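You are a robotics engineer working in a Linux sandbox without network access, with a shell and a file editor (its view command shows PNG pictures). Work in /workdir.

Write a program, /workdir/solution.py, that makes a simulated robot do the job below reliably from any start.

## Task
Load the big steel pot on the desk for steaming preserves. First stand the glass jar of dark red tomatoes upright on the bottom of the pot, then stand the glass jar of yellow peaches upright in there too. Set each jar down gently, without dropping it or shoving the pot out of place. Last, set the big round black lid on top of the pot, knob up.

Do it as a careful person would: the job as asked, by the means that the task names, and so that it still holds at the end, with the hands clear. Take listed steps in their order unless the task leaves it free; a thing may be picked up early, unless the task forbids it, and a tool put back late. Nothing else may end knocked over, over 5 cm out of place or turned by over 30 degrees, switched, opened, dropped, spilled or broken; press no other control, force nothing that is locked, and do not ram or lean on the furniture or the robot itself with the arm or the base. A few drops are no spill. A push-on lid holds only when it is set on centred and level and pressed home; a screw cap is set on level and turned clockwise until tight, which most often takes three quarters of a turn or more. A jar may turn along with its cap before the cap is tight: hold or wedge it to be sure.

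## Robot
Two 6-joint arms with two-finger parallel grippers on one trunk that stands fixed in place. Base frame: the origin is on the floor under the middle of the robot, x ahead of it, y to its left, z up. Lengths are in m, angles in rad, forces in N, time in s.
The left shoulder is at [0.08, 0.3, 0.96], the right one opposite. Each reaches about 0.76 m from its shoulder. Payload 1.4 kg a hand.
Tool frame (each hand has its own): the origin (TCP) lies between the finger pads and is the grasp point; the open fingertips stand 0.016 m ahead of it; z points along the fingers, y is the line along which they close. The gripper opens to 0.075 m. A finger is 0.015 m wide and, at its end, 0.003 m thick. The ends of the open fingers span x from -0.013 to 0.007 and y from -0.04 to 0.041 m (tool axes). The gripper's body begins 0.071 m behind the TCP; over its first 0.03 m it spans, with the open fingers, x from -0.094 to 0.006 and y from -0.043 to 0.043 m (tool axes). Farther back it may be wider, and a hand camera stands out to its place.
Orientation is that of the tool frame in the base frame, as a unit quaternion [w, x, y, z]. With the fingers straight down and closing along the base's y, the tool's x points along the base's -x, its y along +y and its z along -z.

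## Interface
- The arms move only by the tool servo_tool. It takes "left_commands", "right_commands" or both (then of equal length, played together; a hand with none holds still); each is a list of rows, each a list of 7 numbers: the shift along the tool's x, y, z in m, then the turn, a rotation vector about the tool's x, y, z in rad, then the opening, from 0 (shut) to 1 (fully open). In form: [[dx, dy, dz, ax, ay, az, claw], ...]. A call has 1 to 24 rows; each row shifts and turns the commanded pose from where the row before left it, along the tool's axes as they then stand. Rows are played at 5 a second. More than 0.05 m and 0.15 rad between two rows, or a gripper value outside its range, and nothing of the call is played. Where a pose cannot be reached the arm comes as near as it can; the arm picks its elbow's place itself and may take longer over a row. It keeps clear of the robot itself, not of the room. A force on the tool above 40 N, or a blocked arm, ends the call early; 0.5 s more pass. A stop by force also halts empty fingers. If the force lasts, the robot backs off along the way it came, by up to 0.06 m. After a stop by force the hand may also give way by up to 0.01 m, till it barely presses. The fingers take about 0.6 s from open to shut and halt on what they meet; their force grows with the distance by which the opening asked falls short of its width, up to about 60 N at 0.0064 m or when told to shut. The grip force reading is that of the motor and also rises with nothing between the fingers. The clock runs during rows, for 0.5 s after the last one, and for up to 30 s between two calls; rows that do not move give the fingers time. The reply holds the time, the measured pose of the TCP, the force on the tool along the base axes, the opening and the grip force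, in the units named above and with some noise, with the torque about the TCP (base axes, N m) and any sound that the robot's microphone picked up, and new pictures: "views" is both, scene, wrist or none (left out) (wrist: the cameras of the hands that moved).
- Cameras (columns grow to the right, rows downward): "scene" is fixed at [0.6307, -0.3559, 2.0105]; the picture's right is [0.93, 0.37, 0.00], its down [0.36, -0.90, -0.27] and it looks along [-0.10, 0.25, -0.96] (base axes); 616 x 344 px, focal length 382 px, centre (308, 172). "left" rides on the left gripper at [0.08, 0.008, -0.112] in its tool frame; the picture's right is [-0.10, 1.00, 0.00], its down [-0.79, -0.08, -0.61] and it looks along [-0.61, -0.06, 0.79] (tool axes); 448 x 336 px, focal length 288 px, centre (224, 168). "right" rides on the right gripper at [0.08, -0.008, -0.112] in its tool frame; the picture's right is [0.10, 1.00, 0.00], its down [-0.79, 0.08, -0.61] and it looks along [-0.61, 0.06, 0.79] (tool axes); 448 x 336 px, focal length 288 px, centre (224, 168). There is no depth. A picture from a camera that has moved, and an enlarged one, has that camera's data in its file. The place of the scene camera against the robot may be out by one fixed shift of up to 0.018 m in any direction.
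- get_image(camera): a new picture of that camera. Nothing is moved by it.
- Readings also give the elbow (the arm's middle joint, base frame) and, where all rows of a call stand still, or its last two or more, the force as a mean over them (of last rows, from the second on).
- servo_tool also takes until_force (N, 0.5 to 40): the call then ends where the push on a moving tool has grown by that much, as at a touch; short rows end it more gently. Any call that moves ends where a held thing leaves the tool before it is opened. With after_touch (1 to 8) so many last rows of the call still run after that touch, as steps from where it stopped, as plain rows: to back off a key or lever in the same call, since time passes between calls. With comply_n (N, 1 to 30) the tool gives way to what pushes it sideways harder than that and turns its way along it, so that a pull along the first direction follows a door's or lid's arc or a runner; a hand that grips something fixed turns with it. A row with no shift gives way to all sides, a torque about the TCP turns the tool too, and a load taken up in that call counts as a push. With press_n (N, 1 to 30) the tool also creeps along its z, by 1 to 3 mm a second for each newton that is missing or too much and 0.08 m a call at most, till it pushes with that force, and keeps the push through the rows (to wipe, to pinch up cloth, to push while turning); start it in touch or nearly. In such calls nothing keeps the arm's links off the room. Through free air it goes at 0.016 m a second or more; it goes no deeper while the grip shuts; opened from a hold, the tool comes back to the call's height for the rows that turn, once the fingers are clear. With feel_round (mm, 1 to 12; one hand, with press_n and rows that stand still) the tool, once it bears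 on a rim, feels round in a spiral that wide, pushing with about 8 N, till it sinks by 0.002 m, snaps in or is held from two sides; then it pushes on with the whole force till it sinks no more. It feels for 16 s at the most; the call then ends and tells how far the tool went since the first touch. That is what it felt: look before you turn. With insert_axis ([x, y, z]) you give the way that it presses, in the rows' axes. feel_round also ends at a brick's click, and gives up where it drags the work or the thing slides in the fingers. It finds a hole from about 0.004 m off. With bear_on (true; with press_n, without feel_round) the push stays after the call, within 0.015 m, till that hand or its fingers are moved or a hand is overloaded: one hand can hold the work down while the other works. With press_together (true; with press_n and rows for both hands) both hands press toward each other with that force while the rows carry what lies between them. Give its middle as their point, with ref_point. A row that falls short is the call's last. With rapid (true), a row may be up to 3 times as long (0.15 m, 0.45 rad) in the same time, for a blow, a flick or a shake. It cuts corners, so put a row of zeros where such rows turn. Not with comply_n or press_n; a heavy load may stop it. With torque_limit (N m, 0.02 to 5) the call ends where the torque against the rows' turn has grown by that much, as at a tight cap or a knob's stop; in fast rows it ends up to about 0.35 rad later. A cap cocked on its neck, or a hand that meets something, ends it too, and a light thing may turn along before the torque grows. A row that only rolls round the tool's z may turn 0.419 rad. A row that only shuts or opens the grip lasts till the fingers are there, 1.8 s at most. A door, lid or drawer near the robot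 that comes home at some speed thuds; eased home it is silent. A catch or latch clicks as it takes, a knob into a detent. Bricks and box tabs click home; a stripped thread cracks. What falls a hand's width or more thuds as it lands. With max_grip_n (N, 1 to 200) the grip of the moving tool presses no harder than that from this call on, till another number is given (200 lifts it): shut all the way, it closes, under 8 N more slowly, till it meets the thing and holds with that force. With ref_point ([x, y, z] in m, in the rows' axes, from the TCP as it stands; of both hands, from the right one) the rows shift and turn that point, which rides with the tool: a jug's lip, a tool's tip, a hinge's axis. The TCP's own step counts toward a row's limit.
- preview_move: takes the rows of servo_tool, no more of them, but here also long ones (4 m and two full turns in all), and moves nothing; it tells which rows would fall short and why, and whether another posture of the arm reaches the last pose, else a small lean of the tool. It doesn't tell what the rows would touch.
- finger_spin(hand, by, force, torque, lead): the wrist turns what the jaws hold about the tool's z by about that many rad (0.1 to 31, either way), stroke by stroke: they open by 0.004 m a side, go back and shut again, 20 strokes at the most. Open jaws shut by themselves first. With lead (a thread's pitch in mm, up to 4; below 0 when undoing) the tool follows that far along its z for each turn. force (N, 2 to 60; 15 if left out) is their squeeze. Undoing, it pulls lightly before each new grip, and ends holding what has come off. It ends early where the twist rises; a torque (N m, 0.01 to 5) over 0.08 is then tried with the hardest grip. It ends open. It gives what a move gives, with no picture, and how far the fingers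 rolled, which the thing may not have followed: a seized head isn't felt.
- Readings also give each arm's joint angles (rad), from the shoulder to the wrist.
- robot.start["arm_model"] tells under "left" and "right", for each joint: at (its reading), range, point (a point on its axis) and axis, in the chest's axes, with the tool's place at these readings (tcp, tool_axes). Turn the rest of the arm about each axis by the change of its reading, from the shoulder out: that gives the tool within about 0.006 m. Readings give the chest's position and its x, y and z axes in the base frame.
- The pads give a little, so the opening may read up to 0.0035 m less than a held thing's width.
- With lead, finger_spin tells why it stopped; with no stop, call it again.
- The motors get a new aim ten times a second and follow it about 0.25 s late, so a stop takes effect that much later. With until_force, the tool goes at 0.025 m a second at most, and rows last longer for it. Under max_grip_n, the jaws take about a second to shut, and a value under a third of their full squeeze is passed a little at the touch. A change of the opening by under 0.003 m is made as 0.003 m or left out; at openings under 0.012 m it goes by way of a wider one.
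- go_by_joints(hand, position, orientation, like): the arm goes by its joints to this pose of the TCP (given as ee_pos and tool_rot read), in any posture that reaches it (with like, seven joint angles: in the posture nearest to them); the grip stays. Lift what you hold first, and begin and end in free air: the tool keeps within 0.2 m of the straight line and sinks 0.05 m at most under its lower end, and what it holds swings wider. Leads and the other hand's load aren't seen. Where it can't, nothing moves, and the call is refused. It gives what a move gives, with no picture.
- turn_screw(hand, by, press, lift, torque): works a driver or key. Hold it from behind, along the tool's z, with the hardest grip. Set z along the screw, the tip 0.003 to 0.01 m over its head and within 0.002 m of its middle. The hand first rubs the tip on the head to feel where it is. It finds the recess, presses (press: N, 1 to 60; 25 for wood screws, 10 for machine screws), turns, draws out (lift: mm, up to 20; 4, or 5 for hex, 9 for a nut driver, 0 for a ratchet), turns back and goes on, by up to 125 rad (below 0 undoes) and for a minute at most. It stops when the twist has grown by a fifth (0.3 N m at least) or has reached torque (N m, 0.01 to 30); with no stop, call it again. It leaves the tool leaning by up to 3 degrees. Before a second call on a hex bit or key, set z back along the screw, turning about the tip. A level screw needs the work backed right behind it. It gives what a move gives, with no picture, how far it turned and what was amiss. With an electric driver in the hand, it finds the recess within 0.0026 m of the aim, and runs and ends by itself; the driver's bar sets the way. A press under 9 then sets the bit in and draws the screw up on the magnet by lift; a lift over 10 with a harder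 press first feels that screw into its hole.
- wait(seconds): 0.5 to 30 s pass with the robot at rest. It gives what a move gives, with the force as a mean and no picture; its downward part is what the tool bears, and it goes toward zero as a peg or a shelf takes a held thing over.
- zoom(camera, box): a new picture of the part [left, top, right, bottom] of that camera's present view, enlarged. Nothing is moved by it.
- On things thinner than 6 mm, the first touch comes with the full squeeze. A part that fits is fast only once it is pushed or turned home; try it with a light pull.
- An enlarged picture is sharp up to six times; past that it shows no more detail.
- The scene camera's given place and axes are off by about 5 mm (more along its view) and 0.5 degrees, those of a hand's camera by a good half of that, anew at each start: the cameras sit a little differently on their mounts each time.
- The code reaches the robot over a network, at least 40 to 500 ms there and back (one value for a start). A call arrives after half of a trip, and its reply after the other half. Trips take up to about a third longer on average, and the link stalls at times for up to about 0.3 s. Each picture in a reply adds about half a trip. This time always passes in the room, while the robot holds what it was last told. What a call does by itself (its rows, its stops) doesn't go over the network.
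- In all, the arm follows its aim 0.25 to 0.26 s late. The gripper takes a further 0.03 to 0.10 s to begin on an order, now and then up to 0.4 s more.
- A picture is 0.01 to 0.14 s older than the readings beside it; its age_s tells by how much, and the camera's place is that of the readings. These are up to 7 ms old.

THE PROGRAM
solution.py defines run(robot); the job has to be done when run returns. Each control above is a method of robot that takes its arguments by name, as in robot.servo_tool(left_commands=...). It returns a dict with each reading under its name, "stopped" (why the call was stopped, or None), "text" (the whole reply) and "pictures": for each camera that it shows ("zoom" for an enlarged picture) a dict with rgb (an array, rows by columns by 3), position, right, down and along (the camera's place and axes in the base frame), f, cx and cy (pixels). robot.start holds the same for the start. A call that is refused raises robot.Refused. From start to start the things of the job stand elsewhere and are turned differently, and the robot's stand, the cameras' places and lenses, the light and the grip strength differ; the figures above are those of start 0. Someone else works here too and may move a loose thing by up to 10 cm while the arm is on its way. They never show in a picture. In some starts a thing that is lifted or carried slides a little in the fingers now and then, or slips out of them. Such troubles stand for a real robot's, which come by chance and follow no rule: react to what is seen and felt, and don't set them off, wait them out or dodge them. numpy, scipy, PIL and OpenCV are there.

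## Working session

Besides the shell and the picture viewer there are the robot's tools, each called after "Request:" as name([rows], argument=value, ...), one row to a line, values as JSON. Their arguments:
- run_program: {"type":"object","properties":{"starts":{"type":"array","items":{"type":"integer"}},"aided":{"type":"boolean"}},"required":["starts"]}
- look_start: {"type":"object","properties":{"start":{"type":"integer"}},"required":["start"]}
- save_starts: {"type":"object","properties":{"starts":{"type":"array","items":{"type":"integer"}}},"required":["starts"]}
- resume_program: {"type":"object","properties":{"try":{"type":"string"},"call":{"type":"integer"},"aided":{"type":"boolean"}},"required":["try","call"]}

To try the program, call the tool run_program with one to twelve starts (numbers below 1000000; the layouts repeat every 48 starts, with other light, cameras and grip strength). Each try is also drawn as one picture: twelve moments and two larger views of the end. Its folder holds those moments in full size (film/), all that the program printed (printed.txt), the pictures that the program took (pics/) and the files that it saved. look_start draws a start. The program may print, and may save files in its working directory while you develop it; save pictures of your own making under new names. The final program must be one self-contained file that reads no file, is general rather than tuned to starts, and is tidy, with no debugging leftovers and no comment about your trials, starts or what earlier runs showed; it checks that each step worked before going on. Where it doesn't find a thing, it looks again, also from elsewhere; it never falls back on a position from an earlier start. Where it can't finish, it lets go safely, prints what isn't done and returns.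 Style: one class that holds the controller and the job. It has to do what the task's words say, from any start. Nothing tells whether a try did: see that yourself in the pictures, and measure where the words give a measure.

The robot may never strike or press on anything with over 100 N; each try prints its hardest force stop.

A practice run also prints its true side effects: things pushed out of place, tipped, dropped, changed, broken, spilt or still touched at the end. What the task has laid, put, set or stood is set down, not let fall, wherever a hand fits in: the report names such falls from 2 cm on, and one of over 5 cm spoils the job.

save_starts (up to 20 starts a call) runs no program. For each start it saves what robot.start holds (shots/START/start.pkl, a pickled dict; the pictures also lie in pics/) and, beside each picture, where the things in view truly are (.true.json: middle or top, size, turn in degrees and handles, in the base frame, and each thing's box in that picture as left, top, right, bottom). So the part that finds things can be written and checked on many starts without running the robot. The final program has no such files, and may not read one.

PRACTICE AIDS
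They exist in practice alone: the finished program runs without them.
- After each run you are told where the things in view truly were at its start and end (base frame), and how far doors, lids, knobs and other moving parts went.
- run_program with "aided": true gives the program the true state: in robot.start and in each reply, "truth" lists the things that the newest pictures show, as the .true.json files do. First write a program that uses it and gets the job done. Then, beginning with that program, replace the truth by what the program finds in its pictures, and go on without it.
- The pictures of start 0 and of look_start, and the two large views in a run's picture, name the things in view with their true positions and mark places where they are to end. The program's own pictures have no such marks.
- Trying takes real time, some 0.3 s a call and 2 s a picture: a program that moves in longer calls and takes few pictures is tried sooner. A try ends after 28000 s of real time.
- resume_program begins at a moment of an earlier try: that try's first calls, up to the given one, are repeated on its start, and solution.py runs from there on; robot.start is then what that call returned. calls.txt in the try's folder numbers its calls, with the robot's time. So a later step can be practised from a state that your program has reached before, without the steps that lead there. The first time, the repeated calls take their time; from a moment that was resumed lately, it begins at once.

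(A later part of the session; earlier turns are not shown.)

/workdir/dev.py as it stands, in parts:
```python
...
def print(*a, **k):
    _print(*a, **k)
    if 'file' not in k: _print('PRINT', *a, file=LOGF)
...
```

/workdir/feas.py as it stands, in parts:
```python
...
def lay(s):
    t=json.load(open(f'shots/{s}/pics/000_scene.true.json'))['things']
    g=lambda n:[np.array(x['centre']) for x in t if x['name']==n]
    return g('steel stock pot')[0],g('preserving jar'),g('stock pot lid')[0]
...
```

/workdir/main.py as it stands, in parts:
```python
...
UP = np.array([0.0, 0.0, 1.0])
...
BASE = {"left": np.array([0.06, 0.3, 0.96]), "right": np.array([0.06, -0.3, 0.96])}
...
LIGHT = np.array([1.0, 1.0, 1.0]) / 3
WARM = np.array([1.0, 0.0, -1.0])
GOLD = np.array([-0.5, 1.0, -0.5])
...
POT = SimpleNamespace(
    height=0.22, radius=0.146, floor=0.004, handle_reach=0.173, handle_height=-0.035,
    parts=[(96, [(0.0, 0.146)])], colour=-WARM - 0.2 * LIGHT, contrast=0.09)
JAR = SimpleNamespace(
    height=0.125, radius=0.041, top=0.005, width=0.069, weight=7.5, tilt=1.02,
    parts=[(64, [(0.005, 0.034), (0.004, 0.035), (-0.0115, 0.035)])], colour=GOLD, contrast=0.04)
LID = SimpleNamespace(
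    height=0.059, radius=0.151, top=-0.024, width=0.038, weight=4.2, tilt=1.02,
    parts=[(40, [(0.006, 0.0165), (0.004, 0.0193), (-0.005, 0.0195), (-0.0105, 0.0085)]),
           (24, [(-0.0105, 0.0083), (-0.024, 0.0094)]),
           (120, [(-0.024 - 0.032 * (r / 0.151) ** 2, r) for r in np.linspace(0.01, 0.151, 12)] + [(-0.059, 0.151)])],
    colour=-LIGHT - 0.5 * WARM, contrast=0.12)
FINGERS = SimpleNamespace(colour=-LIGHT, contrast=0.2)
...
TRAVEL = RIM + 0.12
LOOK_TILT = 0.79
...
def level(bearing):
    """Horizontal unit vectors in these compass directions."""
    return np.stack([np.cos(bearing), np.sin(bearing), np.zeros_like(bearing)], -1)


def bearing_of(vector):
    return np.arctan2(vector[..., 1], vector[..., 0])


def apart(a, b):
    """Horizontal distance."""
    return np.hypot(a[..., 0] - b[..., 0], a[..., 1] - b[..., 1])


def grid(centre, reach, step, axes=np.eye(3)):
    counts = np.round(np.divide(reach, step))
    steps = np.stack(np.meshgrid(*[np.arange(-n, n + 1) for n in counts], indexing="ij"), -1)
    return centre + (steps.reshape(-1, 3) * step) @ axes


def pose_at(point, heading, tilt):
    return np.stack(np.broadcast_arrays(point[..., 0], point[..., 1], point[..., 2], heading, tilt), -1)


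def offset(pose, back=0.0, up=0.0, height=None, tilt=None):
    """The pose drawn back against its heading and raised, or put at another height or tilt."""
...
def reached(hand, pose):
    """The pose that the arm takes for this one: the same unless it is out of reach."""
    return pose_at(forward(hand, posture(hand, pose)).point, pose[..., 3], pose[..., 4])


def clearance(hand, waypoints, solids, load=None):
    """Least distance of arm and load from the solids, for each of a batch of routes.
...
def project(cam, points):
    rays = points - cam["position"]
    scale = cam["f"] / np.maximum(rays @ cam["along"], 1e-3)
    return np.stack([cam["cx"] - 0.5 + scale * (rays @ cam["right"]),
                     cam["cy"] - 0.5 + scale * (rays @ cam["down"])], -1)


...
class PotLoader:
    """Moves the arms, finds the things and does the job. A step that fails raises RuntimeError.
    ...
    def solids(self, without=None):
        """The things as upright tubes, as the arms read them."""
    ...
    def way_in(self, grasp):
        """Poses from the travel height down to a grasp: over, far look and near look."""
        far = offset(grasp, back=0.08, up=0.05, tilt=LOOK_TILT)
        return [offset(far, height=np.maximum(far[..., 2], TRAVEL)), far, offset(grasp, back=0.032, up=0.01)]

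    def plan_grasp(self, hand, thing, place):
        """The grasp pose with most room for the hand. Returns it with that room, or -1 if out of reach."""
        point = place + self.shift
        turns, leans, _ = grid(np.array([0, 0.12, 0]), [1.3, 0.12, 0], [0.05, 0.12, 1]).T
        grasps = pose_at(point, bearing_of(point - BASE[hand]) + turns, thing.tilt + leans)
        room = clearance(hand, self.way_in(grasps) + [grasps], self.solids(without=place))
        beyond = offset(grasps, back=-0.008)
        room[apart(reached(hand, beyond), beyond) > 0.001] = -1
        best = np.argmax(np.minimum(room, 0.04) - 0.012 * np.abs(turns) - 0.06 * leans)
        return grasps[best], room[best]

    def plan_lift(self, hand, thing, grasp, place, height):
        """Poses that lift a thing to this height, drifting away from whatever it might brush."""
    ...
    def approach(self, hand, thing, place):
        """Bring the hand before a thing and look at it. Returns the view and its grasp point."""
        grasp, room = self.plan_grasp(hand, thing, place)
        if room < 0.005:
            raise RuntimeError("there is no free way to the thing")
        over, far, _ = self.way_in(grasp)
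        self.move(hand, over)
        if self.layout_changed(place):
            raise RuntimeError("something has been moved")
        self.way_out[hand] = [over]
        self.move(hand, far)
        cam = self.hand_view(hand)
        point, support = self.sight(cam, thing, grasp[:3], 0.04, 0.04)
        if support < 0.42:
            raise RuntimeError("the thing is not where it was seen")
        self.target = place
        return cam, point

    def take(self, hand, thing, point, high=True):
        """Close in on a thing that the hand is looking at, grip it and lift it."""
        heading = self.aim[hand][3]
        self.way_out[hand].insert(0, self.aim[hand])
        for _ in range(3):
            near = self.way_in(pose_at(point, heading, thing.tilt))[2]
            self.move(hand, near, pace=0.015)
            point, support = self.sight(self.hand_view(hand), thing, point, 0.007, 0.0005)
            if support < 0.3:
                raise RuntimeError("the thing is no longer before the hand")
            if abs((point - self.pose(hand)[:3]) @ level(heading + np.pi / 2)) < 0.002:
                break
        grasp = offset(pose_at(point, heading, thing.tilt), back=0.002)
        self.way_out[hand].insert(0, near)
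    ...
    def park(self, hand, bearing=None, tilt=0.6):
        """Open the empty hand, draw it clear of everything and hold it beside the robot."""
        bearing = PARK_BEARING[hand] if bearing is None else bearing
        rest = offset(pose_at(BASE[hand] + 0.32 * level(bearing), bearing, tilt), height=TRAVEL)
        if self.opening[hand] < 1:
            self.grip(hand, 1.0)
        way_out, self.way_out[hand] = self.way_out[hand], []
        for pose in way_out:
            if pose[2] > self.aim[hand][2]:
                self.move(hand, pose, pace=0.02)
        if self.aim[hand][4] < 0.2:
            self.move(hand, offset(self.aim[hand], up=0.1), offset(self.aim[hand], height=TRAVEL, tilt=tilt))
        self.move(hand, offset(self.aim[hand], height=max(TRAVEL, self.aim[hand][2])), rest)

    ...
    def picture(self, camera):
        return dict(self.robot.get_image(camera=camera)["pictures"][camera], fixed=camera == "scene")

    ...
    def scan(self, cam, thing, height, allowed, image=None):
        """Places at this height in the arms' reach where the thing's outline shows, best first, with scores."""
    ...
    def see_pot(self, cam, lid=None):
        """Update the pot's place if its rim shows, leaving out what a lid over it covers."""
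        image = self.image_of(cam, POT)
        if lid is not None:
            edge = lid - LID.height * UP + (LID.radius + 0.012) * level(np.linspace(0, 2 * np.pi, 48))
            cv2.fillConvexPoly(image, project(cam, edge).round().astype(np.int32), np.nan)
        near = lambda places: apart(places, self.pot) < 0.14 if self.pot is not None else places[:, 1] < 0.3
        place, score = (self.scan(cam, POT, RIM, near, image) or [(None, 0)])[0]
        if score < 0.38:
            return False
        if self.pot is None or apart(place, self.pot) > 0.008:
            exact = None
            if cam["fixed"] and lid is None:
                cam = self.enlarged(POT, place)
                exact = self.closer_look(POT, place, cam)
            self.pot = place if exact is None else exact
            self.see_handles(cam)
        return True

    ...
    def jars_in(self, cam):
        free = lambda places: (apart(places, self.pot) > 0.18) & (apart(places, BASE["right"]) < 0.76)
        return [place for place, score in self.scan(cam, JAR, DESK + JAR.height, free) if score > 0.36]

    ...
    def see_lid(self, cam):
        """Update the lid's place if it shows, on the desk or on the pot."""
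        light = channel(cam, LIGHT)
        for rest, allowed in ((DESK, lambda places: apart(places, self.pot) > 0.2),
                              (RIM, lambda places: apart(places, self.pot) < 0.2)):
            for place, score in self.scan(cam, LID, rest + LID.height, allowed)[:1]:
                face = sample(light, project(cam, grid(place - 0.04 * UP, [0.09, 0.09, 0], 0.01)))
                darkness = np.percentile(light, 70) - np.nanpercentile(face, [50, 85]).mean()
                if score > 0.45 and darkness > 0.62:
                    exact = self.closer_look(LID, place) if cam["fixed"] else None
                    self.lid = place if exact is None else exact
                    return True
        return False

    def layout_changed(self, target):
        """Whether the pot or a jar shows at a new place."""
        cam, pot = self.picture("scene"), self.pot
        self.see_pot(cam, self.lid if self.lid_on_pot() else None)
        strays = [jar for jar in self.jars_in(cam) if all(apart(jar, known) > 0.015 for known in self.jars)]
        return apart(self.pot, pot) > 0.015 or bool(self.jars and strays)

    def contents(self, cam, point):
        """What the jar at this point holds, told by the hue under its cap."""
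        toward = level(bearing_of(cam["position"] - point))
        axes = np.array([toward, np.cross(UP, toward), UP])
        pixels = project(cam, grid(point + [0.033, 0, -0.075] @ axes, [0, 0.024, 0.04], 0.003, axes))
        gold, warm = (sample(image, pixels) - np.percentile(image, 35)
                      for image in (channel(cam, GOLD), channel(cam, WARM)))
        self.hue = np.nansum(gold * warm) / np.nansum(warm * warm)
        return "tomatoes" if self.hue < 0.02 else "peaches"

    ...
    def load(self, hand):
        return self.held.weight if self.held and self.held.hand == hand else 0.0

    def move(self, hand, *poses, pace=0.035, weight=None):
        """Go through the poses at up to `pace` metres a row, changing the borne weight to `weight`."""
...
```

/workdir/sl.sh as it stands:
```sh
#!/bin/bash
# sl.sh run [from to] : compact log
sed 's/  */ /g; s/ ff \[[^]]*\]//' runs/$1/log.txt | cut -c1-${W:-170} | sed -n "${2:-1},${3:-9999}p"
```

```bash
cd /workdir && ./sl.sh 013_start0 | grep -v glide | sed -n 51,62p; for r in 3 9 24; do echo == $r; ./sl.sh 013_start$r | grep -B7 -A9 -m1 "Trouble"; done
```

```text
[54 t112] scan JAR [([600, -480, 880], 0.5), ([591, -315, 880], 0.49), ([426, -585, 880], 0.16)]
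[56 t115] scan JAR [([600, -480, 880], 0.5), ([591, -315, 880], 0.47), ([423, -585, 880], 0.17)]
[58 t118] scan JAR [([600, -480, 880], 0.5), ([591, -315, 880], 0.48), ([312, -75, 880], 0.15)]
[60 t120] scan JAR [([600, -480, 880], 0.5), ([591, -315, 880], 0.47), ([423, -585, 880], 0.16)]
[61 t120] hand_view left 0.79 [ 1.5 -3.5 0.2]
[61 t120] scan JAR [([555, -348, 880], 0.47), ([516, -297, 880], 0.41), ([582, -549, 880], 0.28)]
[62 t127] plan_grasp right JAR turn -43 room 18.1
[64 t132] scan POT [([620, -70, 975], 0.5), ([535, -175, 975], 0.11), ([580, -125, 975], 0.1)]
[64 t132] scan JAR [([600, -480, 880], 0.51), ([591, -315, 880], 0.48), ([504, -252, 880], 0.16)]
PRINT Trouble: something has been moved.
[66 t138] scan POT [([620, -70, 975], 0.58), ([615, -135, 975], 0.13), ([730, -80, 975], 0.09)]
[67 t138] scan JAR [([600, -480, 880], 0.5), ([591, -315, 880], 0.48), ([423, -585, 880], 0.15)]
== 3
[11 t20] scan POT [([655, -115, 975], 0.63), ([760, -130, 975], 0.1), ([665, -230, 975], 0.06)]
[11 t20] scan JAR [([483, -492, 880], 0.53), ([648, -477, 880], 0.45), ([465, -570, 880], 0.16)]
 TRUE 12 jar (0.545, -0.434, 0.82) 0
[12 t23] glide r [ 410 -459 930] [-24 45] n9 W0.0 miss [-0.1 2.1 -1.7] dq [ 6 -10 -8 8 -4 3] w 0.075
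 TRUE 13 jar (0.554, -0.426, 0.82) 0
[13 t23] hand_view right 0.87 [ 2.3 -1.8 -1.2]
[13 t23] sight JAR hand [ 511.4 -492.2 845. ] d [ 28.4 -0.2 -35. ] sup 0.20
PRINT Trouble: the thing is not where it was seen.
[14 t27] glide r [ 410 -459 1095] [-24 45] n14 W0.0 miss [ 1. 0.4 -1.4] dq [ 6 -6 10 -9 -4 1] w 0.075
[15 t30] glide r [ 233 -569 1095] [-57 34] n11 W0.0 miss [1.7 1.5 1. ] dq [ 7 6 14 -12 -1 4] w 0.075
[16 t30] scan POT [([655, -115, 975], 0.63), ([760, -130, 975], 0.1), ([765, -205, 975], 0.06)]
[17 t30] scan JAR [([546, -432, 880], 0.53), ([648, -477, 880], 0.46), ([465, -564, 880], 0.17)]
[17 t30] plan_grasp right JAR turn 0 room 61.0
[18 t34] glide r [ 469 -411 1095] [-15 45] n14 W0.0 miss [ 0.7 -1.4 1.4] dq [ -5 -13 13 3 3 0] w 0.075
[19 t34] scan POT [([655, -115, 975], 0.63), ([760, -115, 975], 0.1), ([765, -205, 975], 0.06)]
[19 t34] scan JAR [([546, -432, 880], 0.53), ([648, -477, 880], 0.45), ([465, -564, 880], 0.18)]
[20 t37] glide r [ 469 -411 930] [-15 45] n9 W0.0 miss [-0.7 -0.3 -3. ] dq [-6 -9 0 -4 4 -9] w 0.075
== 9
[42 t84] glide r [ 592 -469 1095] [-18 45] n18 W0.0 miss [ 2.8 -5.5 -1.1] dq [ -9 -8 19 -12 -4 1] w 0.0749
[43 t84] scan POT [([680, -140, 975], 0.59), ([675, -200, 975], 0.12), ([805, -205, 975], 0.1)]
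[43 t84] scan JAR [([672, -495, 880], 0.49), ([492, -624, 880], 0.27), ([489, -435, 880], 0.21)]
 TRUE 44 jar (0.649, -0.417, 0.82) 0
[44 t87] glide r [ 592 -469 942] [-18 45] n8 W0.0 miss [-0.3 -1.5 0.6] dq [ -5 -12 -11 9 -6 2] w 0.0749
[45 t87] hand_view right 0.92 [ 1.3 2.2 -3.1]
[45 t87] sight JAR hand [ 681.2 -497.6 894.5] d [13.3 -3.9 2.7] sup 0.07
PRINT Trouble: the thing is not where it was seen.
[46 t90] glide r [ 592 -469 1095] [-18 45] n13 W0.0 miss [ 0.8 1.4 -1.1] dq [ 0 24 -10 4 -6 -4] w 0.0749
[47 t94] glide r [ 233 -569 1095] [-57 34] n18 W0.0 miss [-0.1 2.2 1.7] dq [ 3 2 -9 -9 2 2] w 0.0749
[48 t94] scan POT [([680, -140, 975], 0.6), ([800, -210, 975], 0.1), ([675, -200, 975], 0.1)]
[49 t94] scan JAR [([654, -420, 880], 0.5), ([489, -621, 880], 0.19), ([717, 45, 880], 0.12)]
[49 t94] plan_grasp right JAR turn 11 room 40.5
[50 t100] glide r [ 570 -419 1095] [ 0 45] n18 W0.0 miss [-0. -0.7 5.8] dq [ -2 -19 8 -14 -11 3] w 0.0749
[51 t100] scan POT [([680, -140, 975], 0.6), ([800, -210, 975], 0.11), ([725, -255, 975], 0.09)]
[51 t100] scan JAR [([654, -420, 880], 0.49), ([489, -621, 880], 0.19), ([486, -336, 880], 0.13)]
[52 t102] glide r [ 570 -419 942] [ 0 45] n8 W0.0 miss [ 2. -2.2 3.1] dq [ 0 -10 -22 11 -5 -1] w 0.0749
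== 24
[11 t19] scan POT [([550, -140, 975], 0.37), ([495, -215, 975], 0.19), ([630, -245, 975], 0.14)]
[11 t19] scan JAR [([438, -471, 880], 0.52), ([582, -582, 880], 0.49), ([255, -120, 880], 0.3)]
 TRUE 12 jar (0.435, -0.545, 0.82) 0
[12 t22] glide r [ 365 -438 930] [-24 45] n9 W0.0 miss [-0.4 1.2 -2.7] dq [-1 -7 -6 6 6 -7] w 0.075
 TRUE 13 jar (0.436, -0.548, 0.82) 0
[13 t22] hand_view right 0.93 [-1.1 3. 0.3]
[13 t22] sight JAR hand [ 398.7 -497.1 899.1] d [-39.3 -26.1 19.1] sup 0.21
PRINT Trouble: the thing is not where it was seen.
[14 t26] glide r [ 365 -438 1095] [-24 45] n14 W0.0 miss [ 0.3 -0.8 -1.4] dq [ 3 -9 15 -13 0 -1] w 0.075
[15 t29] glide r [ 233 -569 1095] [-57 34] n10 W0.0 miss [1.8 0.5 0.8] dq [11 -6 3 -4 -9 5] w 0.075
[16 t29] scan POT [([550, -140, 975], 0.39), ([495, -215, 975], 0.16), ([635, -210, 975], 0.14)]
[17 t29] scan JAR [([453, -534, 880], 0.52), ([582, -582, 880], 0.48), ([249, -123, 880], 0.24)]
[17 t29] plan_grasp right JAR turn 0 room 84.5
[18 t32] glide r [ 384 -493 1095] [-31 45] n9 W0.0 miss [ 0.1 -0.6 -2. ] dq [ -7 -2 -17 17 4 0] w 0.075
[19 t32] scan POT [([550, -140, 975], 0.39), ([495, -215, 975], 0.19), ([605, -165, 975], 0.12)]
[19 t32] scan JAR [([453, -534, 880], 0.52), ([582, -582, 880], 0.48), ([261, -123, 880], 0.33)]
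[20 t35] glide r [ 384 -493 930] [-31 45] n9 W0.0 miss [-0.8 0.8 -1.1] dq [ -1 -10 -12 16 1 -2] w 0.075
```

```bash
cd /workdir && for r in 012_start1 013_start3 013_start5 013_start9 013_start24; do echo $r; grep -A12 plan_spot runs/$r/log.txt | grep "scan POT" | cut -c1-60; done; ls runs/012_start1/pics | head -30 | tr '\n' ' '; head -30 runs/012_start1/calls.txt | tail -8 | cut -c1-150
```

```text
012_start1
[25 t56] scan POT [([585, -85, 975], 0.47), ([485, -85, 975]
[58 t129] scan POT [([585, -80, 975], 0.32), ([585, -140, 97
013_start3
[36 t65] scan POT [([655, -115, 975], 0.49), ([570, -215, 97
[72 t134] scan POT [([655, -115, 975], 0.42), ([710, -185, 9
013_start5
[30 t54] scan POT [([620, -175, 975], 0.47), ([720, -170, 97
013_start9
[26 t50] scan POT [([680, -140, 975], 0.59), ([795, -135, 97
[66 t126] scan POT [([680, -140, 975], 0.47), ([710, -210, 9
013_start24
[36 t64] scan POT [([550, -140, 975], 0.31), ([505, -220, 97
[91 t156] scan POT [([555, -140, 975], 0.25), ([505, -220, 9
000_left.json 000_left.png 000_right.json 000_right.png 000_scene.json 000_scene.png 009_scene.json 009_scene.png 010_zoom.json 010_zoom.png 011_scene.json 011_scene.png 013_scene.json 013_scene.png 015_right.json 015_right.png 018_right.json 018_right.png 027_scene.json 027_scene.png 031_scene.json 031_scene.png 047_right.json 047_right.png 053_scene.json 053_scene.png 054_scene.json 054_scene.png 056_scene.json 056_scene.png 23 51.3 s servo_tool
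24 56.0 s servo_tool
25 56.5 s get_image
26 61.6 s servo_tool
27 63.3 s servo_tool
28 65.3 s servo_tool
29 67.0 s servo_tool
30 68.8 s servo_tool
```

```bash
cd /workdir && cat > pc.py <<'E'
import glob, json, os, re, numpy as np, cv2
def pics(run):
    """call number -> camera dict, for get_image/zoom calls"""
    calls=[l.split() for l in open(f'runs/{run}/calls.txt') if l[0].isdigit()]
    ns=[int(c[0]) for c in calls if c[-1] in('get_image','zoom')]
    fs=[f for f in sorted(glob.glob(f'runs/{run}/pics/*.png')) if not os.path.basename(f).startswith('000')]
    return dict(zip(ns,fs))
def cam(f):
    j=json.load(open(f[:-3]+'json')); return j
E
python3 - <<'E'
from pc import *
import main as M
print(cam(pics('012_start1')[25]))
L=[('012_start1',25),('012_start1',58),('013_start3',36),('013_start3',72),('013_start5',30),('013_start9',26),('013_start9',66),('013_start24',36)]
ims=[]
import pickle
for r,n in L:
    f=pics(r)[n]; im=cv2.imread(f); s=int(r.split('start')[1]); c=pickle.load(open(f'shots/{s}/start.pkl','rb'))['pictures']['scene']
    from feas import lay
    p=M.project(c,np.r_[lay(s)[0][:2],1.05]-[0.03,0.02,0]); k=75 if s!=24 else 110
    ims.append(cv2.resize(cv2.getRectSubPix(im,(2*k,2*k),tuple(p)),(400,400),interpolation=cv2.INTER_CUBIC))
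cv2.imwrite('/tmp/m.png',np.vstack([np.hstack(ims[:4]),np.hstack(ims[4:])]))
E
```

```text
{'position': [0.4925, -0.3319, 2.0273], 'right': [0.9938, -0.1109, 0.0], 'down': [-0.1081, -0.969, -0.2221], 'along': [0.0246, 0.2207, -0.975], 'f': 335.5, 'cx': 308.0, 'cy': 172.0, 'age_s': 0.076}
```

View /tmp/m.png

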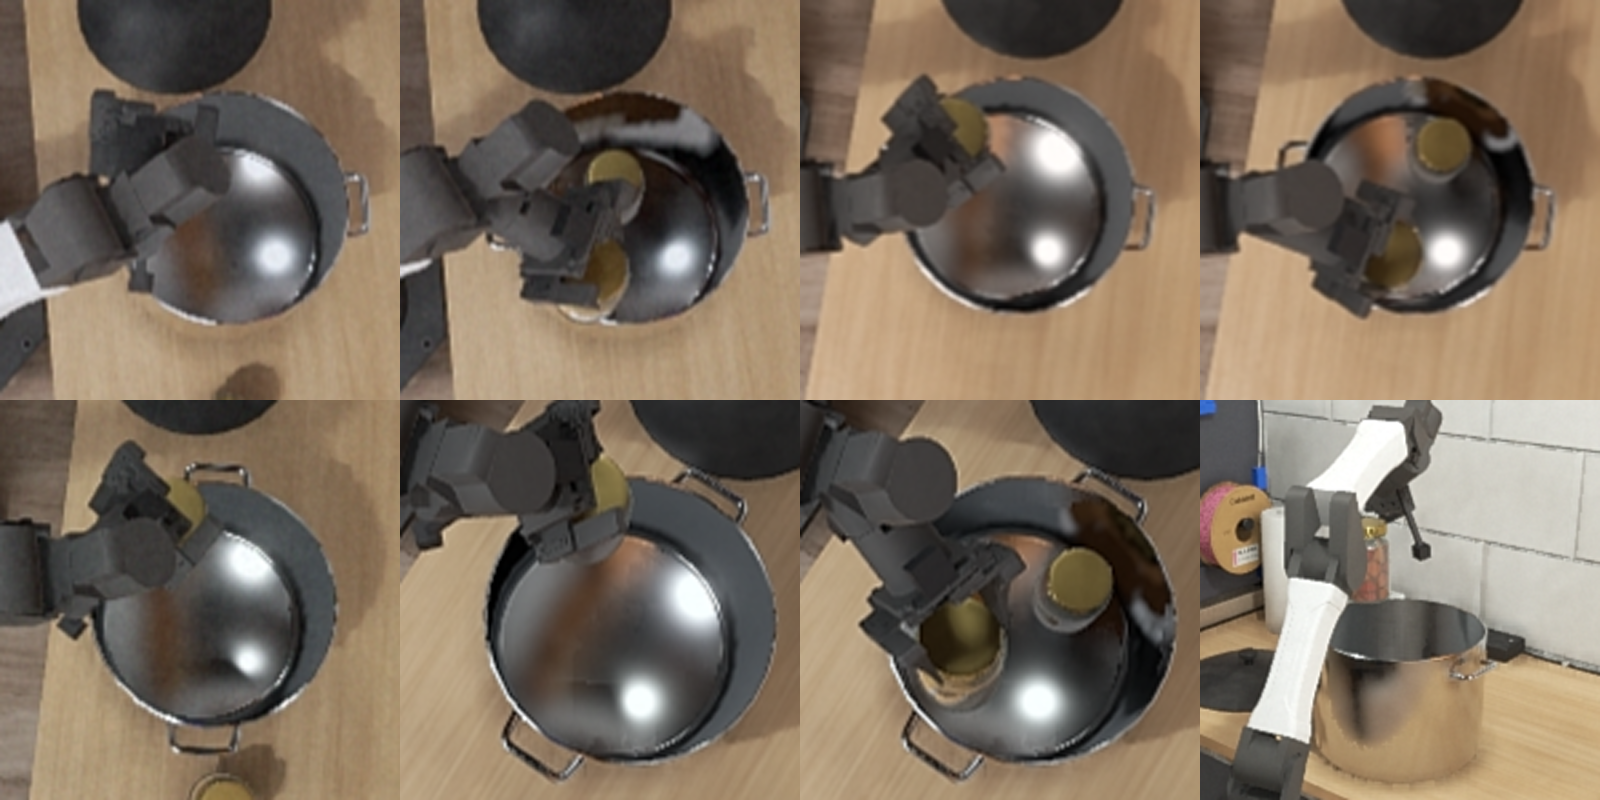

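```bash
cd /workdir && python3 - <<'E'
import re
s=open('main.py').read()
def rep(a,b,n=1):
    global s
    assert s.count(a)==n,(s.count(a),a)
    s=s.replace(a,b)
def between(a,b,new):
    global s
    i=s.index(a); j=s.index(b,i); s=s[:i]+new+s[j:]
rep('''            self.move(hand, offset(self.aim[hand], up=0.1), offset(self.aim[hand], height=TRAVEL, tilt=tilt))
''','''            point = self.aim[hand][:3]
            raised = pose_at(point + 0.1 * UP, bearing_of(point - BASE[hand]), 0.0)
            self.move(hand, raised, offset(raised, height=TRAVEL, tilt=tilt))
''')
rep('weight=7.5, tilt=1.02,','weight=7.5, tilt=1.02, most_tilt=1.5,')
rep('weight=4.2, tilt=1.02,','weight=4.5, tilt=1.02, most_tilt=1.02,')
rep('colour=-WARM - 0.2 * LIGHT, contrast=0.09)','colour=-WARM - 0.2 * LIGHT, contrast=0.09, least_score=0.33)')
rep('colour=GOLD, contrast=0.04)','colour=GOLD, contrast=0.04, least_score=0.36)')
rep('contrast=0.12)','contrast=0.12, least_score=0.45)')
rep('if score < 0.38:','if score < POT.least_score:')
rep('if score > 0.36]','if score > JAR.least_score]')
rep('if score > 0.45 and','if score > LID.least_score and')
rep('far = offset(grasp, back=0.08, up=0.05, tilt=LOOK_TILT)','far = offset(grasp, back=0.08, up=0.05, tilt=np.maximum(LOOK_TILT, grasp[..., 4] - 0.35))')
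between('        turns, leans, _ = grid(','        room = clearance(hand, self.way_in','''        turns, tilts = (values.ravel() for values in
                        np.meshgrid(np.linspace(-1.3, 1.3, 53), np.arange(thing.tilt, thing.most_tilt + 0.01, 0.08)))
        grasps = pose_at(point, bearing_of(point - BASE[hand]) + turns, tilts)
''')
rep('- 0.06 * leans)','- 0.04 * tilts)')
between('    def layout_changed(','    def contents(','''    def has_moved(self, thing, place):
        """Whether the scene camera shows the thing at a new place near this one."""
        nearby = lambda places: apart(places, place) < 0.075
        return any(score > thing.least_score and apart(found, place) > 0.012
                   for found, score in self.scan(self.picture("scene"), thing, place[2], nearby)[:1])

''')
rep('''        if self.layout_changed(place):
            raise RuntimeError("something has been moved")
''','')
rep('''        if support < 0.42:
''','''        if support < 0.42 or apart(point, grasp) > 0.045 or self.has_moved(thing, place):
''')
rep('''        heading = self.aim[hand][3]
        self.way_out''','''        heading, tilt = self.grasp[3:]
        self.way_out''')
rep('pose_at(point, heading, thing.tilt)','pose_at(point, heading, tilt)',2)
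rep('        self.target = place\n','        self.target, self.grasp = place, grasp\n')
open('main.py','w').write(s)
E
cat main.py dev.py > solution.py; python3 - <<'E'
import main as M, numpy as np, pickle
np.set_printoptions(suppress=True,precision=3,linewidth=200)
class R: start=pickle.load(open('shots/0/start.pkl','rb'))
p=M.PotLoader(R); p.pot=np.array([0.633,-0.17,M.RIM]); p.handles=np.radians([92,-88]); j=np.array([0.775,-0.352,0.88]); p.jars=[j]
g,room=p.plan_grasp('right',M.JAR,j); print(g,room); r=p.plan_lift('right',M.JAR,g,j,1.14); print(r,M.clearance('right',[x[None] for x in r],p.solids(j),M.JAR))
# random disturbances
from feas import lay
import json
rng=np.random.default_rng(0); res=[]
for it in range(400):
    s=rng.integers(48); c,js,l=lay(s); y=np.radians([x for x in json.load(open(f'shots/{s}/pics/000_scene.true.json'))['things'] if x['name']=='steel stock pot'][0]['yaw'])
    p.pot=np.r_[c[:2],M.RIM]; p.handles=[y+np.pi/2,y-np.pi/2]; js=sorted([np.r_[j[:2],0.88] for j in js],key=lambda j:M.apart(j,M.BASE['right']))
    k=rng.integers(2); j=js[k]+rng.uniform(0.06,0.11)*M.level(rng.uniform(0,6.28)); p.jars=[j]+([js[1]] if k==0 else [])
    if M.apart(j,c)<0.222 or (k==0 and M.apart(j,js[1])<0.095): continue
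    g,room=p.plan_grasp('right',M.JAR,j); r=p.plan_lift('right',M.JAR,g,j,1.14); r2=M.clearance('right',[x[None] for x in r],p.solids(j),M.JAR)[0]
    res.append((s,k,M.apart(j,M.BASE['right']),M.apart(j,c),M.apart(j,js[1-k]),g[3]-M.bearing_of(j-M.BASE['right']),g[4],room,r2))
res=np.array(res); print(len(res),np.percentile(res[:,7],[1,5,10,50])); print(res[np.minimum(res[:,7],res[:,8])<0.012])
E
```

```text
[ 0.775 -0.352  0.88  -0.023  1.18 ] -0.015281075555989523
[array([ 0.775, -0.352,  0.9  , -0.023,  1.18 ]), array([ 0.787, -0.389,  0.92 , -0.023,  1.18 ]), array([ 0.787, -0.389,  1.14 , -0.023,  1.18 ])] [-0.007]
338 [0.02  0.038 0.04  0.086]
[[38.     1.     0.575  0.247  0.229  0.75   1.02   0.01   0.007]]
```

```bash
cd /workdir && python3 - <<'E'
import main as M, numpy as np, pickle
np.set_printoptions(suppress=True,precision=3,linewidth=200)
class R: start=pickle.load(open('shots/0/start.pkl','rb'))
p=M.PotLoader(R); p.pot=np.array([0.633,-0.17,M.RIM]); p.handles=np.radians([92,-88]); j=np.array([0.775,-0.352,0.88]); p.jars=[j]
turns=np.arange(0,1.0,0.1)
for t in np.arange(1.02,1.6,0.08):
    g=M.pose_at(j,M.bearing_of(j-M.BASE['right'])+turns,t); w=p.way_in(g)
    print('%.2f'%t,(1e3*M.clearance('right',w+[g],p.solids(j))).round().astype(int),(1e3*M.clearance('right',[g,g],p.solids(j))).round().astype(int),(1e3*M.apart(M.reached('right',g),g)).round().astype(int))
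E
```

```text
1.02 [-12 -14 -18 -20 -20 -18 -13 -11 -11 -16] [-11 -11 -10  -9  -7  -7  -9 -11 -11 -10] [10 11 13 18 24 32 41 53 66 81]
1.10 [-13 -15 -18 -19 -19 -14 -10  -7  -7 -16] [-7 -5 -3 -1  0  0 -7 -7 -7 -9] [ 0  0  0  3 10 18 28 39 53 69]
1.18 [-17 -16 -16 -17 -17 -11  -7 -10 -10 -10] [-13  -9  -4   0   5   8  -6 -10 -10 -10] [ 0  0  0  0  0  5 15 27 41 58]
1.26 [-24 -19 -18 -18 -20 -11  -7 -14 -14 -14] [-20 -14  -7   0   5   7  -1 -14 -14 -14] [ 0  0  0  0  0  0  5 17 31 47]
1.34 [-30 -22 -16 -16 -16 -12 -11  -8 -16 -14] [-27 -21 -12  -2   5   2   0  -8 -16 -14] [ 0  0  0  0  0  0  0  8 21 37]
1.42 [-36 -26 -15 -20 -20 -15 -12  -5 -10 -10] [-35 -26 -15  -4   2  -2  -4  -3 -10 -10] [ 0  0  0  0  0  0  0  1 14 29]
1.50 [-39 -25 -16 -18 -20 -20 -12  -5  -6  -5] [-37 -25 -12  -2  -3  -6  -7  -4  -6  -5] [ 0  0  0  0  0  0  0  0 10 24]
1.58 [-35 -25 -18 -20 -20 -19 -12  -5  -4  -2] [-25 -22 -10  -1  -7 -10  -9  -5  -4  -2] [ 0  0  0  0  0  0  0  0  8 23]
```

```bash
cd /workdir && cat > tr.py <<'E'
import main as M, numpy as np, pickle, json, sys
np.set_printoptions(suppress=True,precision=3,linewidth=200)
class R: start=pickle.load(open('shots/0/start.pkl','rb'))
p=M.PotLoader(R)
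from feas import lay
rng=np.random.default_rng(1); res=[]
for it in range(int(sys.argv[1])):
    s=rng.integers(48); c,js,l=lay(s); y=np.radians([x for x in json.load(open(f'shots/{s}/pics/000_scene.true.json'))['things'] if x['name']=='steel stock pot'][0]['yaw'])
    p.pot=np.r_[c[:2],M.RIM]; p.handles=[y+np.pi/2,y-np.pi/2]; js=sorted([np.r_[j[:2],0.88] for j in js],key=lambda j:M.apart(j,M.BASE['right']))
    k=rng.integers(2); j=js[k]+rng.uniform(0.06,0.11)*M.level(rng.uniform(0,6.28)); p.jars=[j]+([js[1]] if k==0 else [])
    if M.apart(j,c)<0.21 or (k==0 and M.apart(j,js[1])<0.09): continue
    g,room=p.plan_grasp('right',M.JAR,j); r=p.plan_lift('right',M.JAR,g,j,1.14); r2=M.clearance('right',[x[None] for x in r],p.solids(j),M.JAR)[0]
    res.append((s,k,M.apart(j,M.BASE['right']),M.apart(j,c),M.apart(j,js[1-k]),g[3]-M.bearing_of(j-M.BASE['right']),g[4],room,r2))
res=np.array(res); print(len(res),np.percentile(res[:,7],[1,2,5,10,50])); print(res[res[:,7]<0.008])
E
time python3 tr.py 1500
```

```text
1289 [0.016 0.022 0.033 0.04  0.084]
[[38.     1.     0.572  0.219  0.252  0.75   1.02  -0.003 -0.014]
 [27.     1.     0.767  0.468  0.351  0.     1.02  -1.     0.17 ]
 [32.     1.     0.624  0.223  0.293  0.75   1.02   0.006  0.003]
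 [38.     1.     0.5    0.213  0.173  0.4    1.02  -0.005 -0.018]
 [ 4.     1.     0.605  0.21   0.19   0.65   1.02  -0.004 -0.016]
 [38.     1.     0.589  0.236  0.259  0.75   1.02   0.002  0.002]
 [17.     1.     0.617  0.211  0.259  0.8    1.02  -0.001 -0.001]]
real	1m5.388s
user	0m59.754s
sys	0m5.273s
```

Request:
run_program(starts=[0,32,2,4,7,12,18,21], aided=true)

```text
start 0: the program ran to its end; ended at 270 s after 149 calls; force stops 0; side effects: none; picture: runs/014_start0/film.png
truly, at the start (base frame, m): preserving jar middle [0.546, -0.457, 0.82], turned -123.0 degrees; stock pot top [0.629, -0.057, 0.759], turned 93.0 degrees; preserving jar middle [0.6, -0.301, 0.82], turned -18.0 degrees; stock pot lid middle [0.599, 0.32, 0.787], turned -107.0 degrees; steel stock pot middle [0.629, -0.057, 0.865], turned 93.0 degrees
truly, at the end (base frame, m): stock pot lid middle [0.636, -0.057, 1.007], turned -143.0 degrees; steel stock pot middle [0.629, -0.057, 0.865], turned 93.0 degrees
Done.

start 32: the program ran to its end; ended at 281 s after 183 calls; force stops 0; side effects: none; picture: runs/014_start32/film.png
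truly, at the start (base frame, m): preserving jar middle [0.423, -0.541, 0.82], turned 134.0 degrees; stock pot top [0.523, -0.234, 0.759], turned 92.0 degrees; preserving jar middle [0.585, -0.45, 0.82], turned 167.0 degrees; stock pot lid middle [0.627, 0.178, 0.787], turned -178.0 degrees; steel stock pot middle [0.523, -0.234, 0.865], turned 92.0 degrees; filament spool middle [0.795, 0.474, 0.996], turned 0.0 degrees
truly, at the end (base frame, m): stock pot lid middle [0.53, -0.232, 1.007], turned 137.0 degrees; steel stock pot middle [0.523, -0.234, 0.865], turned 92.0 degrees
truly, parts that move: filament printer door turns from 0 (shut) to 100 (open) degrees: 0 at the start, 0 to 0 on the way, 0 at the end; filament printer start button slides from 0 (shut) to 5 (open) mm: -0 at the start, -0 to -0 on the way, -0 at the end
Trouble: the lid is nowhere to be seen.
Done.

start 2: the program ran to its end; ended at 486 s after 259 calls; force stops 0; side effects: none; picture: runs/014_start2/film.png
truly, at the start (base frame, m): preserving jar middle [0.506, -0.408, 0.82], turned 146.0 degrees; stock pot top [0.608, -0.138, 0.759], turned -102.0 degrees; preserving jar middle [0.62, -0.427, 0.82], turned -89.0 degrees; stock pot lid middle [0.596, 0.276, 0.787], turned -89.0 degrees; steel stock pot middle [0.608, -0.138, 0.865], turned -102.0 degrees
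truly, at the end (base frame, m): preserving jar middle [0.663, -0.196, 0.824], turned -101.0 degrees; stock pot lid middle [0.548, -0.086, 1.007], turned -125.0 degrees; steel stock pot middle [0.608, -0.138, 0.865], turned -102.0 degrees; filament printer door middle [0.545, 0.767, 1.099], turned to 0.0 degrees (shut 0.0, open 100.0)
truly, parts that move: filament printer door turns from 0 (shut) to 100 (open) degrees: 0 at the start, 0 to 0 on the way, 0 at the end
Trouble: the lid is nowhere to be seen.
Trouble: the lid is nowhere to be seen.
Trouble: the lid is nowhere to be seen.
Trouble: the lid is nowhere to be seen.
Trouble: the lid is nowhere to be seen.
Trouble: the lid is nowhere to be seen.
Not done: the lid is not on the pot.

start 4: the program ran to its end; ended at 306 s after 209 calls; force stops 0; side effects: none; picture: runs/014_start4/film.png
truly, at the start (base frame, m): preserving jar middle [0.489, -0.378, 0.82], turned -106.0 degrees; stock pot top [0.55, -0.13, 0.759], turned 0.0 degrees; preserving jar middle [0.612, -0.382, 0.82], turned -50.0 degrees; stock pot lid middle [0.529, 0.261, 0.787], turned -105.0 degrees; steel stock pot middle [0.55, -0.13, 0.865], turned 0.0 degrees
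truly, at the end (base frame, m): stock pot lid middle [0.555, -0.127, 1.007], turned -122.0 degrees; steel stock pot middle [0.55, -0.13, 0.865], turned 0.0 degrees; filament printer door middle [0.545, 0.767, 1.099], turned to 0.0 degrees (shut 0.0, open 100.0)
truly, parts that move: filament printer door turns from 0 (shut) to 100 (open) degrees: 0 at the start, 0 to 0 on the way, 0 at the end
Done.

start 7: the program ran to its end; ended at 202 s after 123 calls; force stops 0; side effects: none; picture: runs/014_start7/film.png
truly, at the start (base frame, m): preserving jar middle [0.525, -0.496, 0.82], turned 3.0 degrees; stock pot top [0.675, -0.219, 0.759], turned -94.0 degrees; preserving jar middle [0.669, -0.496, 0.82], turned -81.0 degrees; stock pot lid middle [0.54, 0.211, 0.787], turned -95.0 degrees; steel stock pot middle [0.675, -0.219, 0.865], turned -94.0 degrees
truly, at the end (base frame, m): stock pot lid middle [0.682, -0.221, 1.007], turned -134.0 degrees; steel stock pot middle [0.675, -0.219, 0.865], turned -94.0 degrees; filament printer door middle [0.595, 0.717, 1.099], turned to 0.0 degrees (shut 0.0, open 100.0)
truly, parts that move: filament printer door turns from 0 (shut) to 100 (open) degrees: 0 at the start, 0 to 0 on the way, 0 at the end; filament printer start button slides from 0 (shut) to 5 (open) mm: -0 at the start, -0 to -0 on the way, -0 at the end
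Done.

start 12: the program ran to its end; ended at 299 s after 155 calls; force stops 0; side effects: none; picture: runs/014_start12/film.png
truly, at the start (base frame, m): preserving jar middle [0.47, -0.497, 0.82], turned -6.0 degrees; stock pot top [0.62, -0.193, 0.759], turned -5.0 degrees; preserving jar middle [0.659, -0.584, 0.82], turned 134.0 degrees; stock pot lid middle [0.59, 0.203, 0.787], turned 7.0 degrees; steel stock pot middle [0.62, -0.193, 0.865], turned -5.0 degrees
truly, at the end (base frame, m): stock pot lid middle [0.626, -0.191, 1.007], turned -37.0 degrees; steel stock pot middle [0.62, -0.193, 0.865], turned -5.0 degrees; filament printer door middle [0.595, 0.717, 1.099], turned to 0.0 degrees (shut 0.0, open 100.0)
truly, parts that move: filament printer door turns from 0 (shut) to 100 (open) degrees: 0 at the start, 0 to 0 on the way, 0 at the end; filament printer start button slides from 0 (shut) to 5 (open) mm: -0 at the start, -0 to -0 on the way, -0 at the end
Done.

start 18: the program ran to its end; ended at 264 s after 155 calls; force stops 0; side effects: none; picture: runs/014_start18/film.png
truly, at the start (base frame, m): preserving jar middle [0.479, -0.506, 0.82], turned -96.0 degrees; stock pot top [0.627, -0.189, 0.759], turned -95.0 degrees; preserving jar middle [0.664, -0.443, 0.82], turned -1.0 degrees; stock pot lid middle [0.575, 0.293, 0.787], turned 176.0 degrees; steel stock pot middle [0.627, -0.189, 0.865], turned -95.0 degrees
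truly, at the end (base frame, m): stock pot lid middle [0.632, -0.188, 1.007], turned 123.0 degrees; steel stock pot middle [0.627, -0.189, 0.865], turned -95.0 degrees
truly, parts that move: filament printer door turns from 0 (shut) to 100 (open) degrees: 0 at the start, 0 to 0 on the way, 0 at the end
Done.

start 21: the program ran to its end; ended at 272 s after 152 calls; force stops 0; side effects: none; picture: runs/014_start21/film.png
truly, at the start (base frame, m): preserving jar middle [0.503, -0.579, 0.82], turned 47.0 degrees; stock pot top [0.627, -0.21, 0.759], turned -177.0 degrees; preserving jar middle [0.678, -0.477, 0.82], turned -15.0 degrees; stock pot lid middle [0.615, 0.228, 0.787], turned -13.0 degrees; steel stock pot middle [0.627, -0.21, 0.865], turned -177.0 degrees
truly, at the end (base frame, m): stock pot lid middle [0.63, -0.214, 1.007], turned -60.0 degrees; steel stock pot middle [0.627, -0.21, 0.865], turned -177.0 degrees
truly, parts that move: filament printer door turns from 0 (shut) to 100 (open) degrees: 0 at the start, 0 to 0 on the way, 0 at the end; filament printer start button slides from 0 (shut) to 5 (open) mm: -0 at the start, -0 to -0 on the way, -0 at the end
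Done.
```

```bash
cd /workdir && for r in 2 32 4; do echo == $r; grep -E "scan LID|sight LID|plan_lid|PRINT" runs/014_start$r/log.txt | sed 's/  */ /g' | cut -c1-130 | head -16; done
python3 - <<'E'
from pc import *
ims=[]
for r,n in(('014_start2',None),('014_start32',None),('014_start4',None),('013_start24',None)):
    L=[l for l in open(f'runs/{r}/log.txt') if 'scan LID' in l]
    n=int(L[1 if '24' not in r else 0].split()[0][1:]); print(r,n); ims.append(cv2.imread(pics(r)[n]))
cv2.imwrite('/tmp/m.png',np.vstack([np.hstack(ims[:2]),np.hstack(ims[2:])]))
E
```

```text
== 2
[77 t171] scan LID [([595, 255, 814], 0.8), ([260, -140, 814], 0.23), ([320, -135, 814], 0.21)]
[78 t171] sight LID fixed [594.9 256.2 814. ] d [-0.1 1.2 0. ] sup 0.98
[79 t171] plan_lid ('left', None)
[82 t180] sight LID hand [598.7 273.9 827.2] d [-7.1 -1.8 11. ] sup 0.75
[83 t180] scan LID [([595, 255, 814], 0.69), ([595, 315, 814], 0.17), ([540, 285, 814], 0.15)]
[85 t185] sight LID hand [598.7 273.5 826.4] d [-0. -0.4 -0.9] sup 0.65
[96 t211] sight LID fixed [ 548.5 -100.7 1043.5] d [-2.6 9.7 0. ] sup 0.37
[99 t214] sight LID fixed [ 544.8 -103.3 1063. ] d [ 2.1 -2. 0. ] sup 0.43
[110 t236] scan LID [([265, -145, 814], 0.23), ([295, -80, 814], 0.18), ([305, -10, 814], 0.15)]
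[110 t236] scan LID [([600, -150, 1034], 0.37), ([550, -105, 1034], 0.26), ([670, -85, 1034], 0.22)]
[112 t239] scan LID [([255, -140, 814], 0.25), ([295, -85, 814], 0.19), ([265, -30, 814], 0.17)]
[112 t239] scan LID [([600, -150, 1034], 0.39), ([550, -105, 1034], 0.23), ([670, -85, 1034], 0.23)]
[114 t243] scan LID [([260, -145, 814], 0.24), ([295, -85, 814], 0.17), ([265, -30, 814], 0.16)]
[114 t243] scan LID [([600, -150, 1034], 0.36), ([555, -110, 1034], 0.27), ([670, -85, 1034], 0.22)]
[116 t246] scan LID [([260, -140, 814], 0.23), ([300, -75, 814], 0.2), ([265, 0, 814], 0.18)]
[116 t246] scan LID [([600, -150, 1034], 0.37), ([550, -105, 1034], 0.24), ([670, -85, 1034], 0.24)]
== 32
[76 t139] scan LID [([625, 185, 814], 0.77), ([275, 15, 814], 0.14), ([260, -125, 814], 0.14)]
[77 t139] sight LID fixed [626.3 186.6 814. ] d [1.3 1.6 0. ] sup 0.98
[78 t139] plan_lid ('left', None)
[81 t146] sight LID hand [634.1 173.9 810.4] d [ -1.2 -12.1 -4.1] sup 0.77
[82 t146] scan LID [([625, 185, 814], 0.7), ([675, 225, 814], 0.12), ([590, 235, 814], 0.11)]
[84 t149] sight LID hand [634.7 176.3 813.4] d [0.5 2.4 3. ] sup 0.72
[95 t170] sight LID fixed [ 471.3 -176.1 1056. ] d [-0.7 -4. 0. ] sup 0.59
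[98 t171] sight LID fixed [ 470.5 -175.2 1054.1] d [-3.1 -2.1 0. ] sup 0.61
[101 t173] sight LID fixed [ 471.8 -172.5 1065.7] d [ 0.9 -0.9 0. ] sup 0.61
[113 t192] scan LID [([555, -5, 814], 0.18), ([275, -20, 814], 0.14), ([270, -135, 814], 0.12)]
[113 t192] scan LID [([470, -165, 1034], 0.35), ([515, -225, 1034], 0.35), ([540, -75, 1034], 0.19)]
[115 t194] scan LID [([555, -5, 814], 0.17), ([275, -20, 814], 0.15), ([275, -130, 814], 0.13)]
[115 t194] scan LID [([470, -165, 1034], 0.35), ([515, -225, 1034], 0.34), ([565, -120, 1034], 0.19)]
[117 t197] scan LID [([555, -5, 814], 0.18), ([275, -135, 814], 0.13), ([275, 15, 814], 0.13)]
[117 t197] scan LID [([520, -225, 1034], 0.35), ([470, -165, 1034], 0.34), ([565, -120, 1034], 0.2)]
[119 t199] scan LID [([555, -5, 814], 0.17), ([275, -20, 814], 0.17), ([275, -130, 814], 0.12)]
== 4
[80 t138] scan LID [([535, 275, 814], 0.77), ([295, -5, 814], 0.15), ([290, -65, 814], 0.12)]
[81 t138] sight LID fixed [535.1 275.4 814. ] d [0.1 0.4 0. ] sup 0.97
[82 t138] plan_lid ('left', None)
[85 t144] sight LID hand [541.4 256.3 827.3] d [14.9 -7.5 -3.4] sup 0.60
[86 t144] scan LID [([535, 275, 814], 0.69), ([495, 335, 814], 0.11), ([565, 330, 814], 0.08)]
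[88 t147] sight LID hand [541.3 256.3 826.6] d [-0. 0. -0.7] sup 0.55
[99 t168] sight LID fixed [ 533.3 -81.7 1064. ] d [3.4 9.9 0. ] sup 0.64
[102 t169] sight LID fixed [ 527.7 -89.7 1056.5] d [0.9 0.7 0. ] sup 0.65
[113 t186] scan LID [([615, 80, 814], 0.17), ([290, -60, 814], 0.16), ([290, 20, 814], 0.16)]
[113 t186] scan LID [([525, -85, 1034], 0.44), ([580, 10, 1034], 0.2), ([525, -145, 1034], 0.13)]
[115 t188] scan LID [([620, 75, 814], 0.18), ([290, 25, 814], 0.16), ([290, -55, 814], 0.14)]
[115 t188] scan LID [([525, -85, 1034], 0.43), ([580, 10, 1034], 0.2), ([525, -145, 1034], 0.14)]
[117 t191] scan LID [([310, 450, 814], 0.2), ([620, 75, 814], 0.17), ([290, -55, 814], 0.15)]
[117 t191] scan LID [([525, -85, 1034], 0.44), ([580, 10, 1034], 0.23), ([525, -145, 1034], 0.13)]
[119 t193] scan LID [([250, 170, 814], 0.17), ([290, 30, 814], 0.16), ([620, 75, 814], 0.16)]
[119 t193] scan LID [([525, -85, 1034], 0.44), ([580, 10, 1034], 0.21), ([525, -145, 1034], 0.15)]
014_start2 83
014_start32 82
014_start4 86
013_start24 108
```

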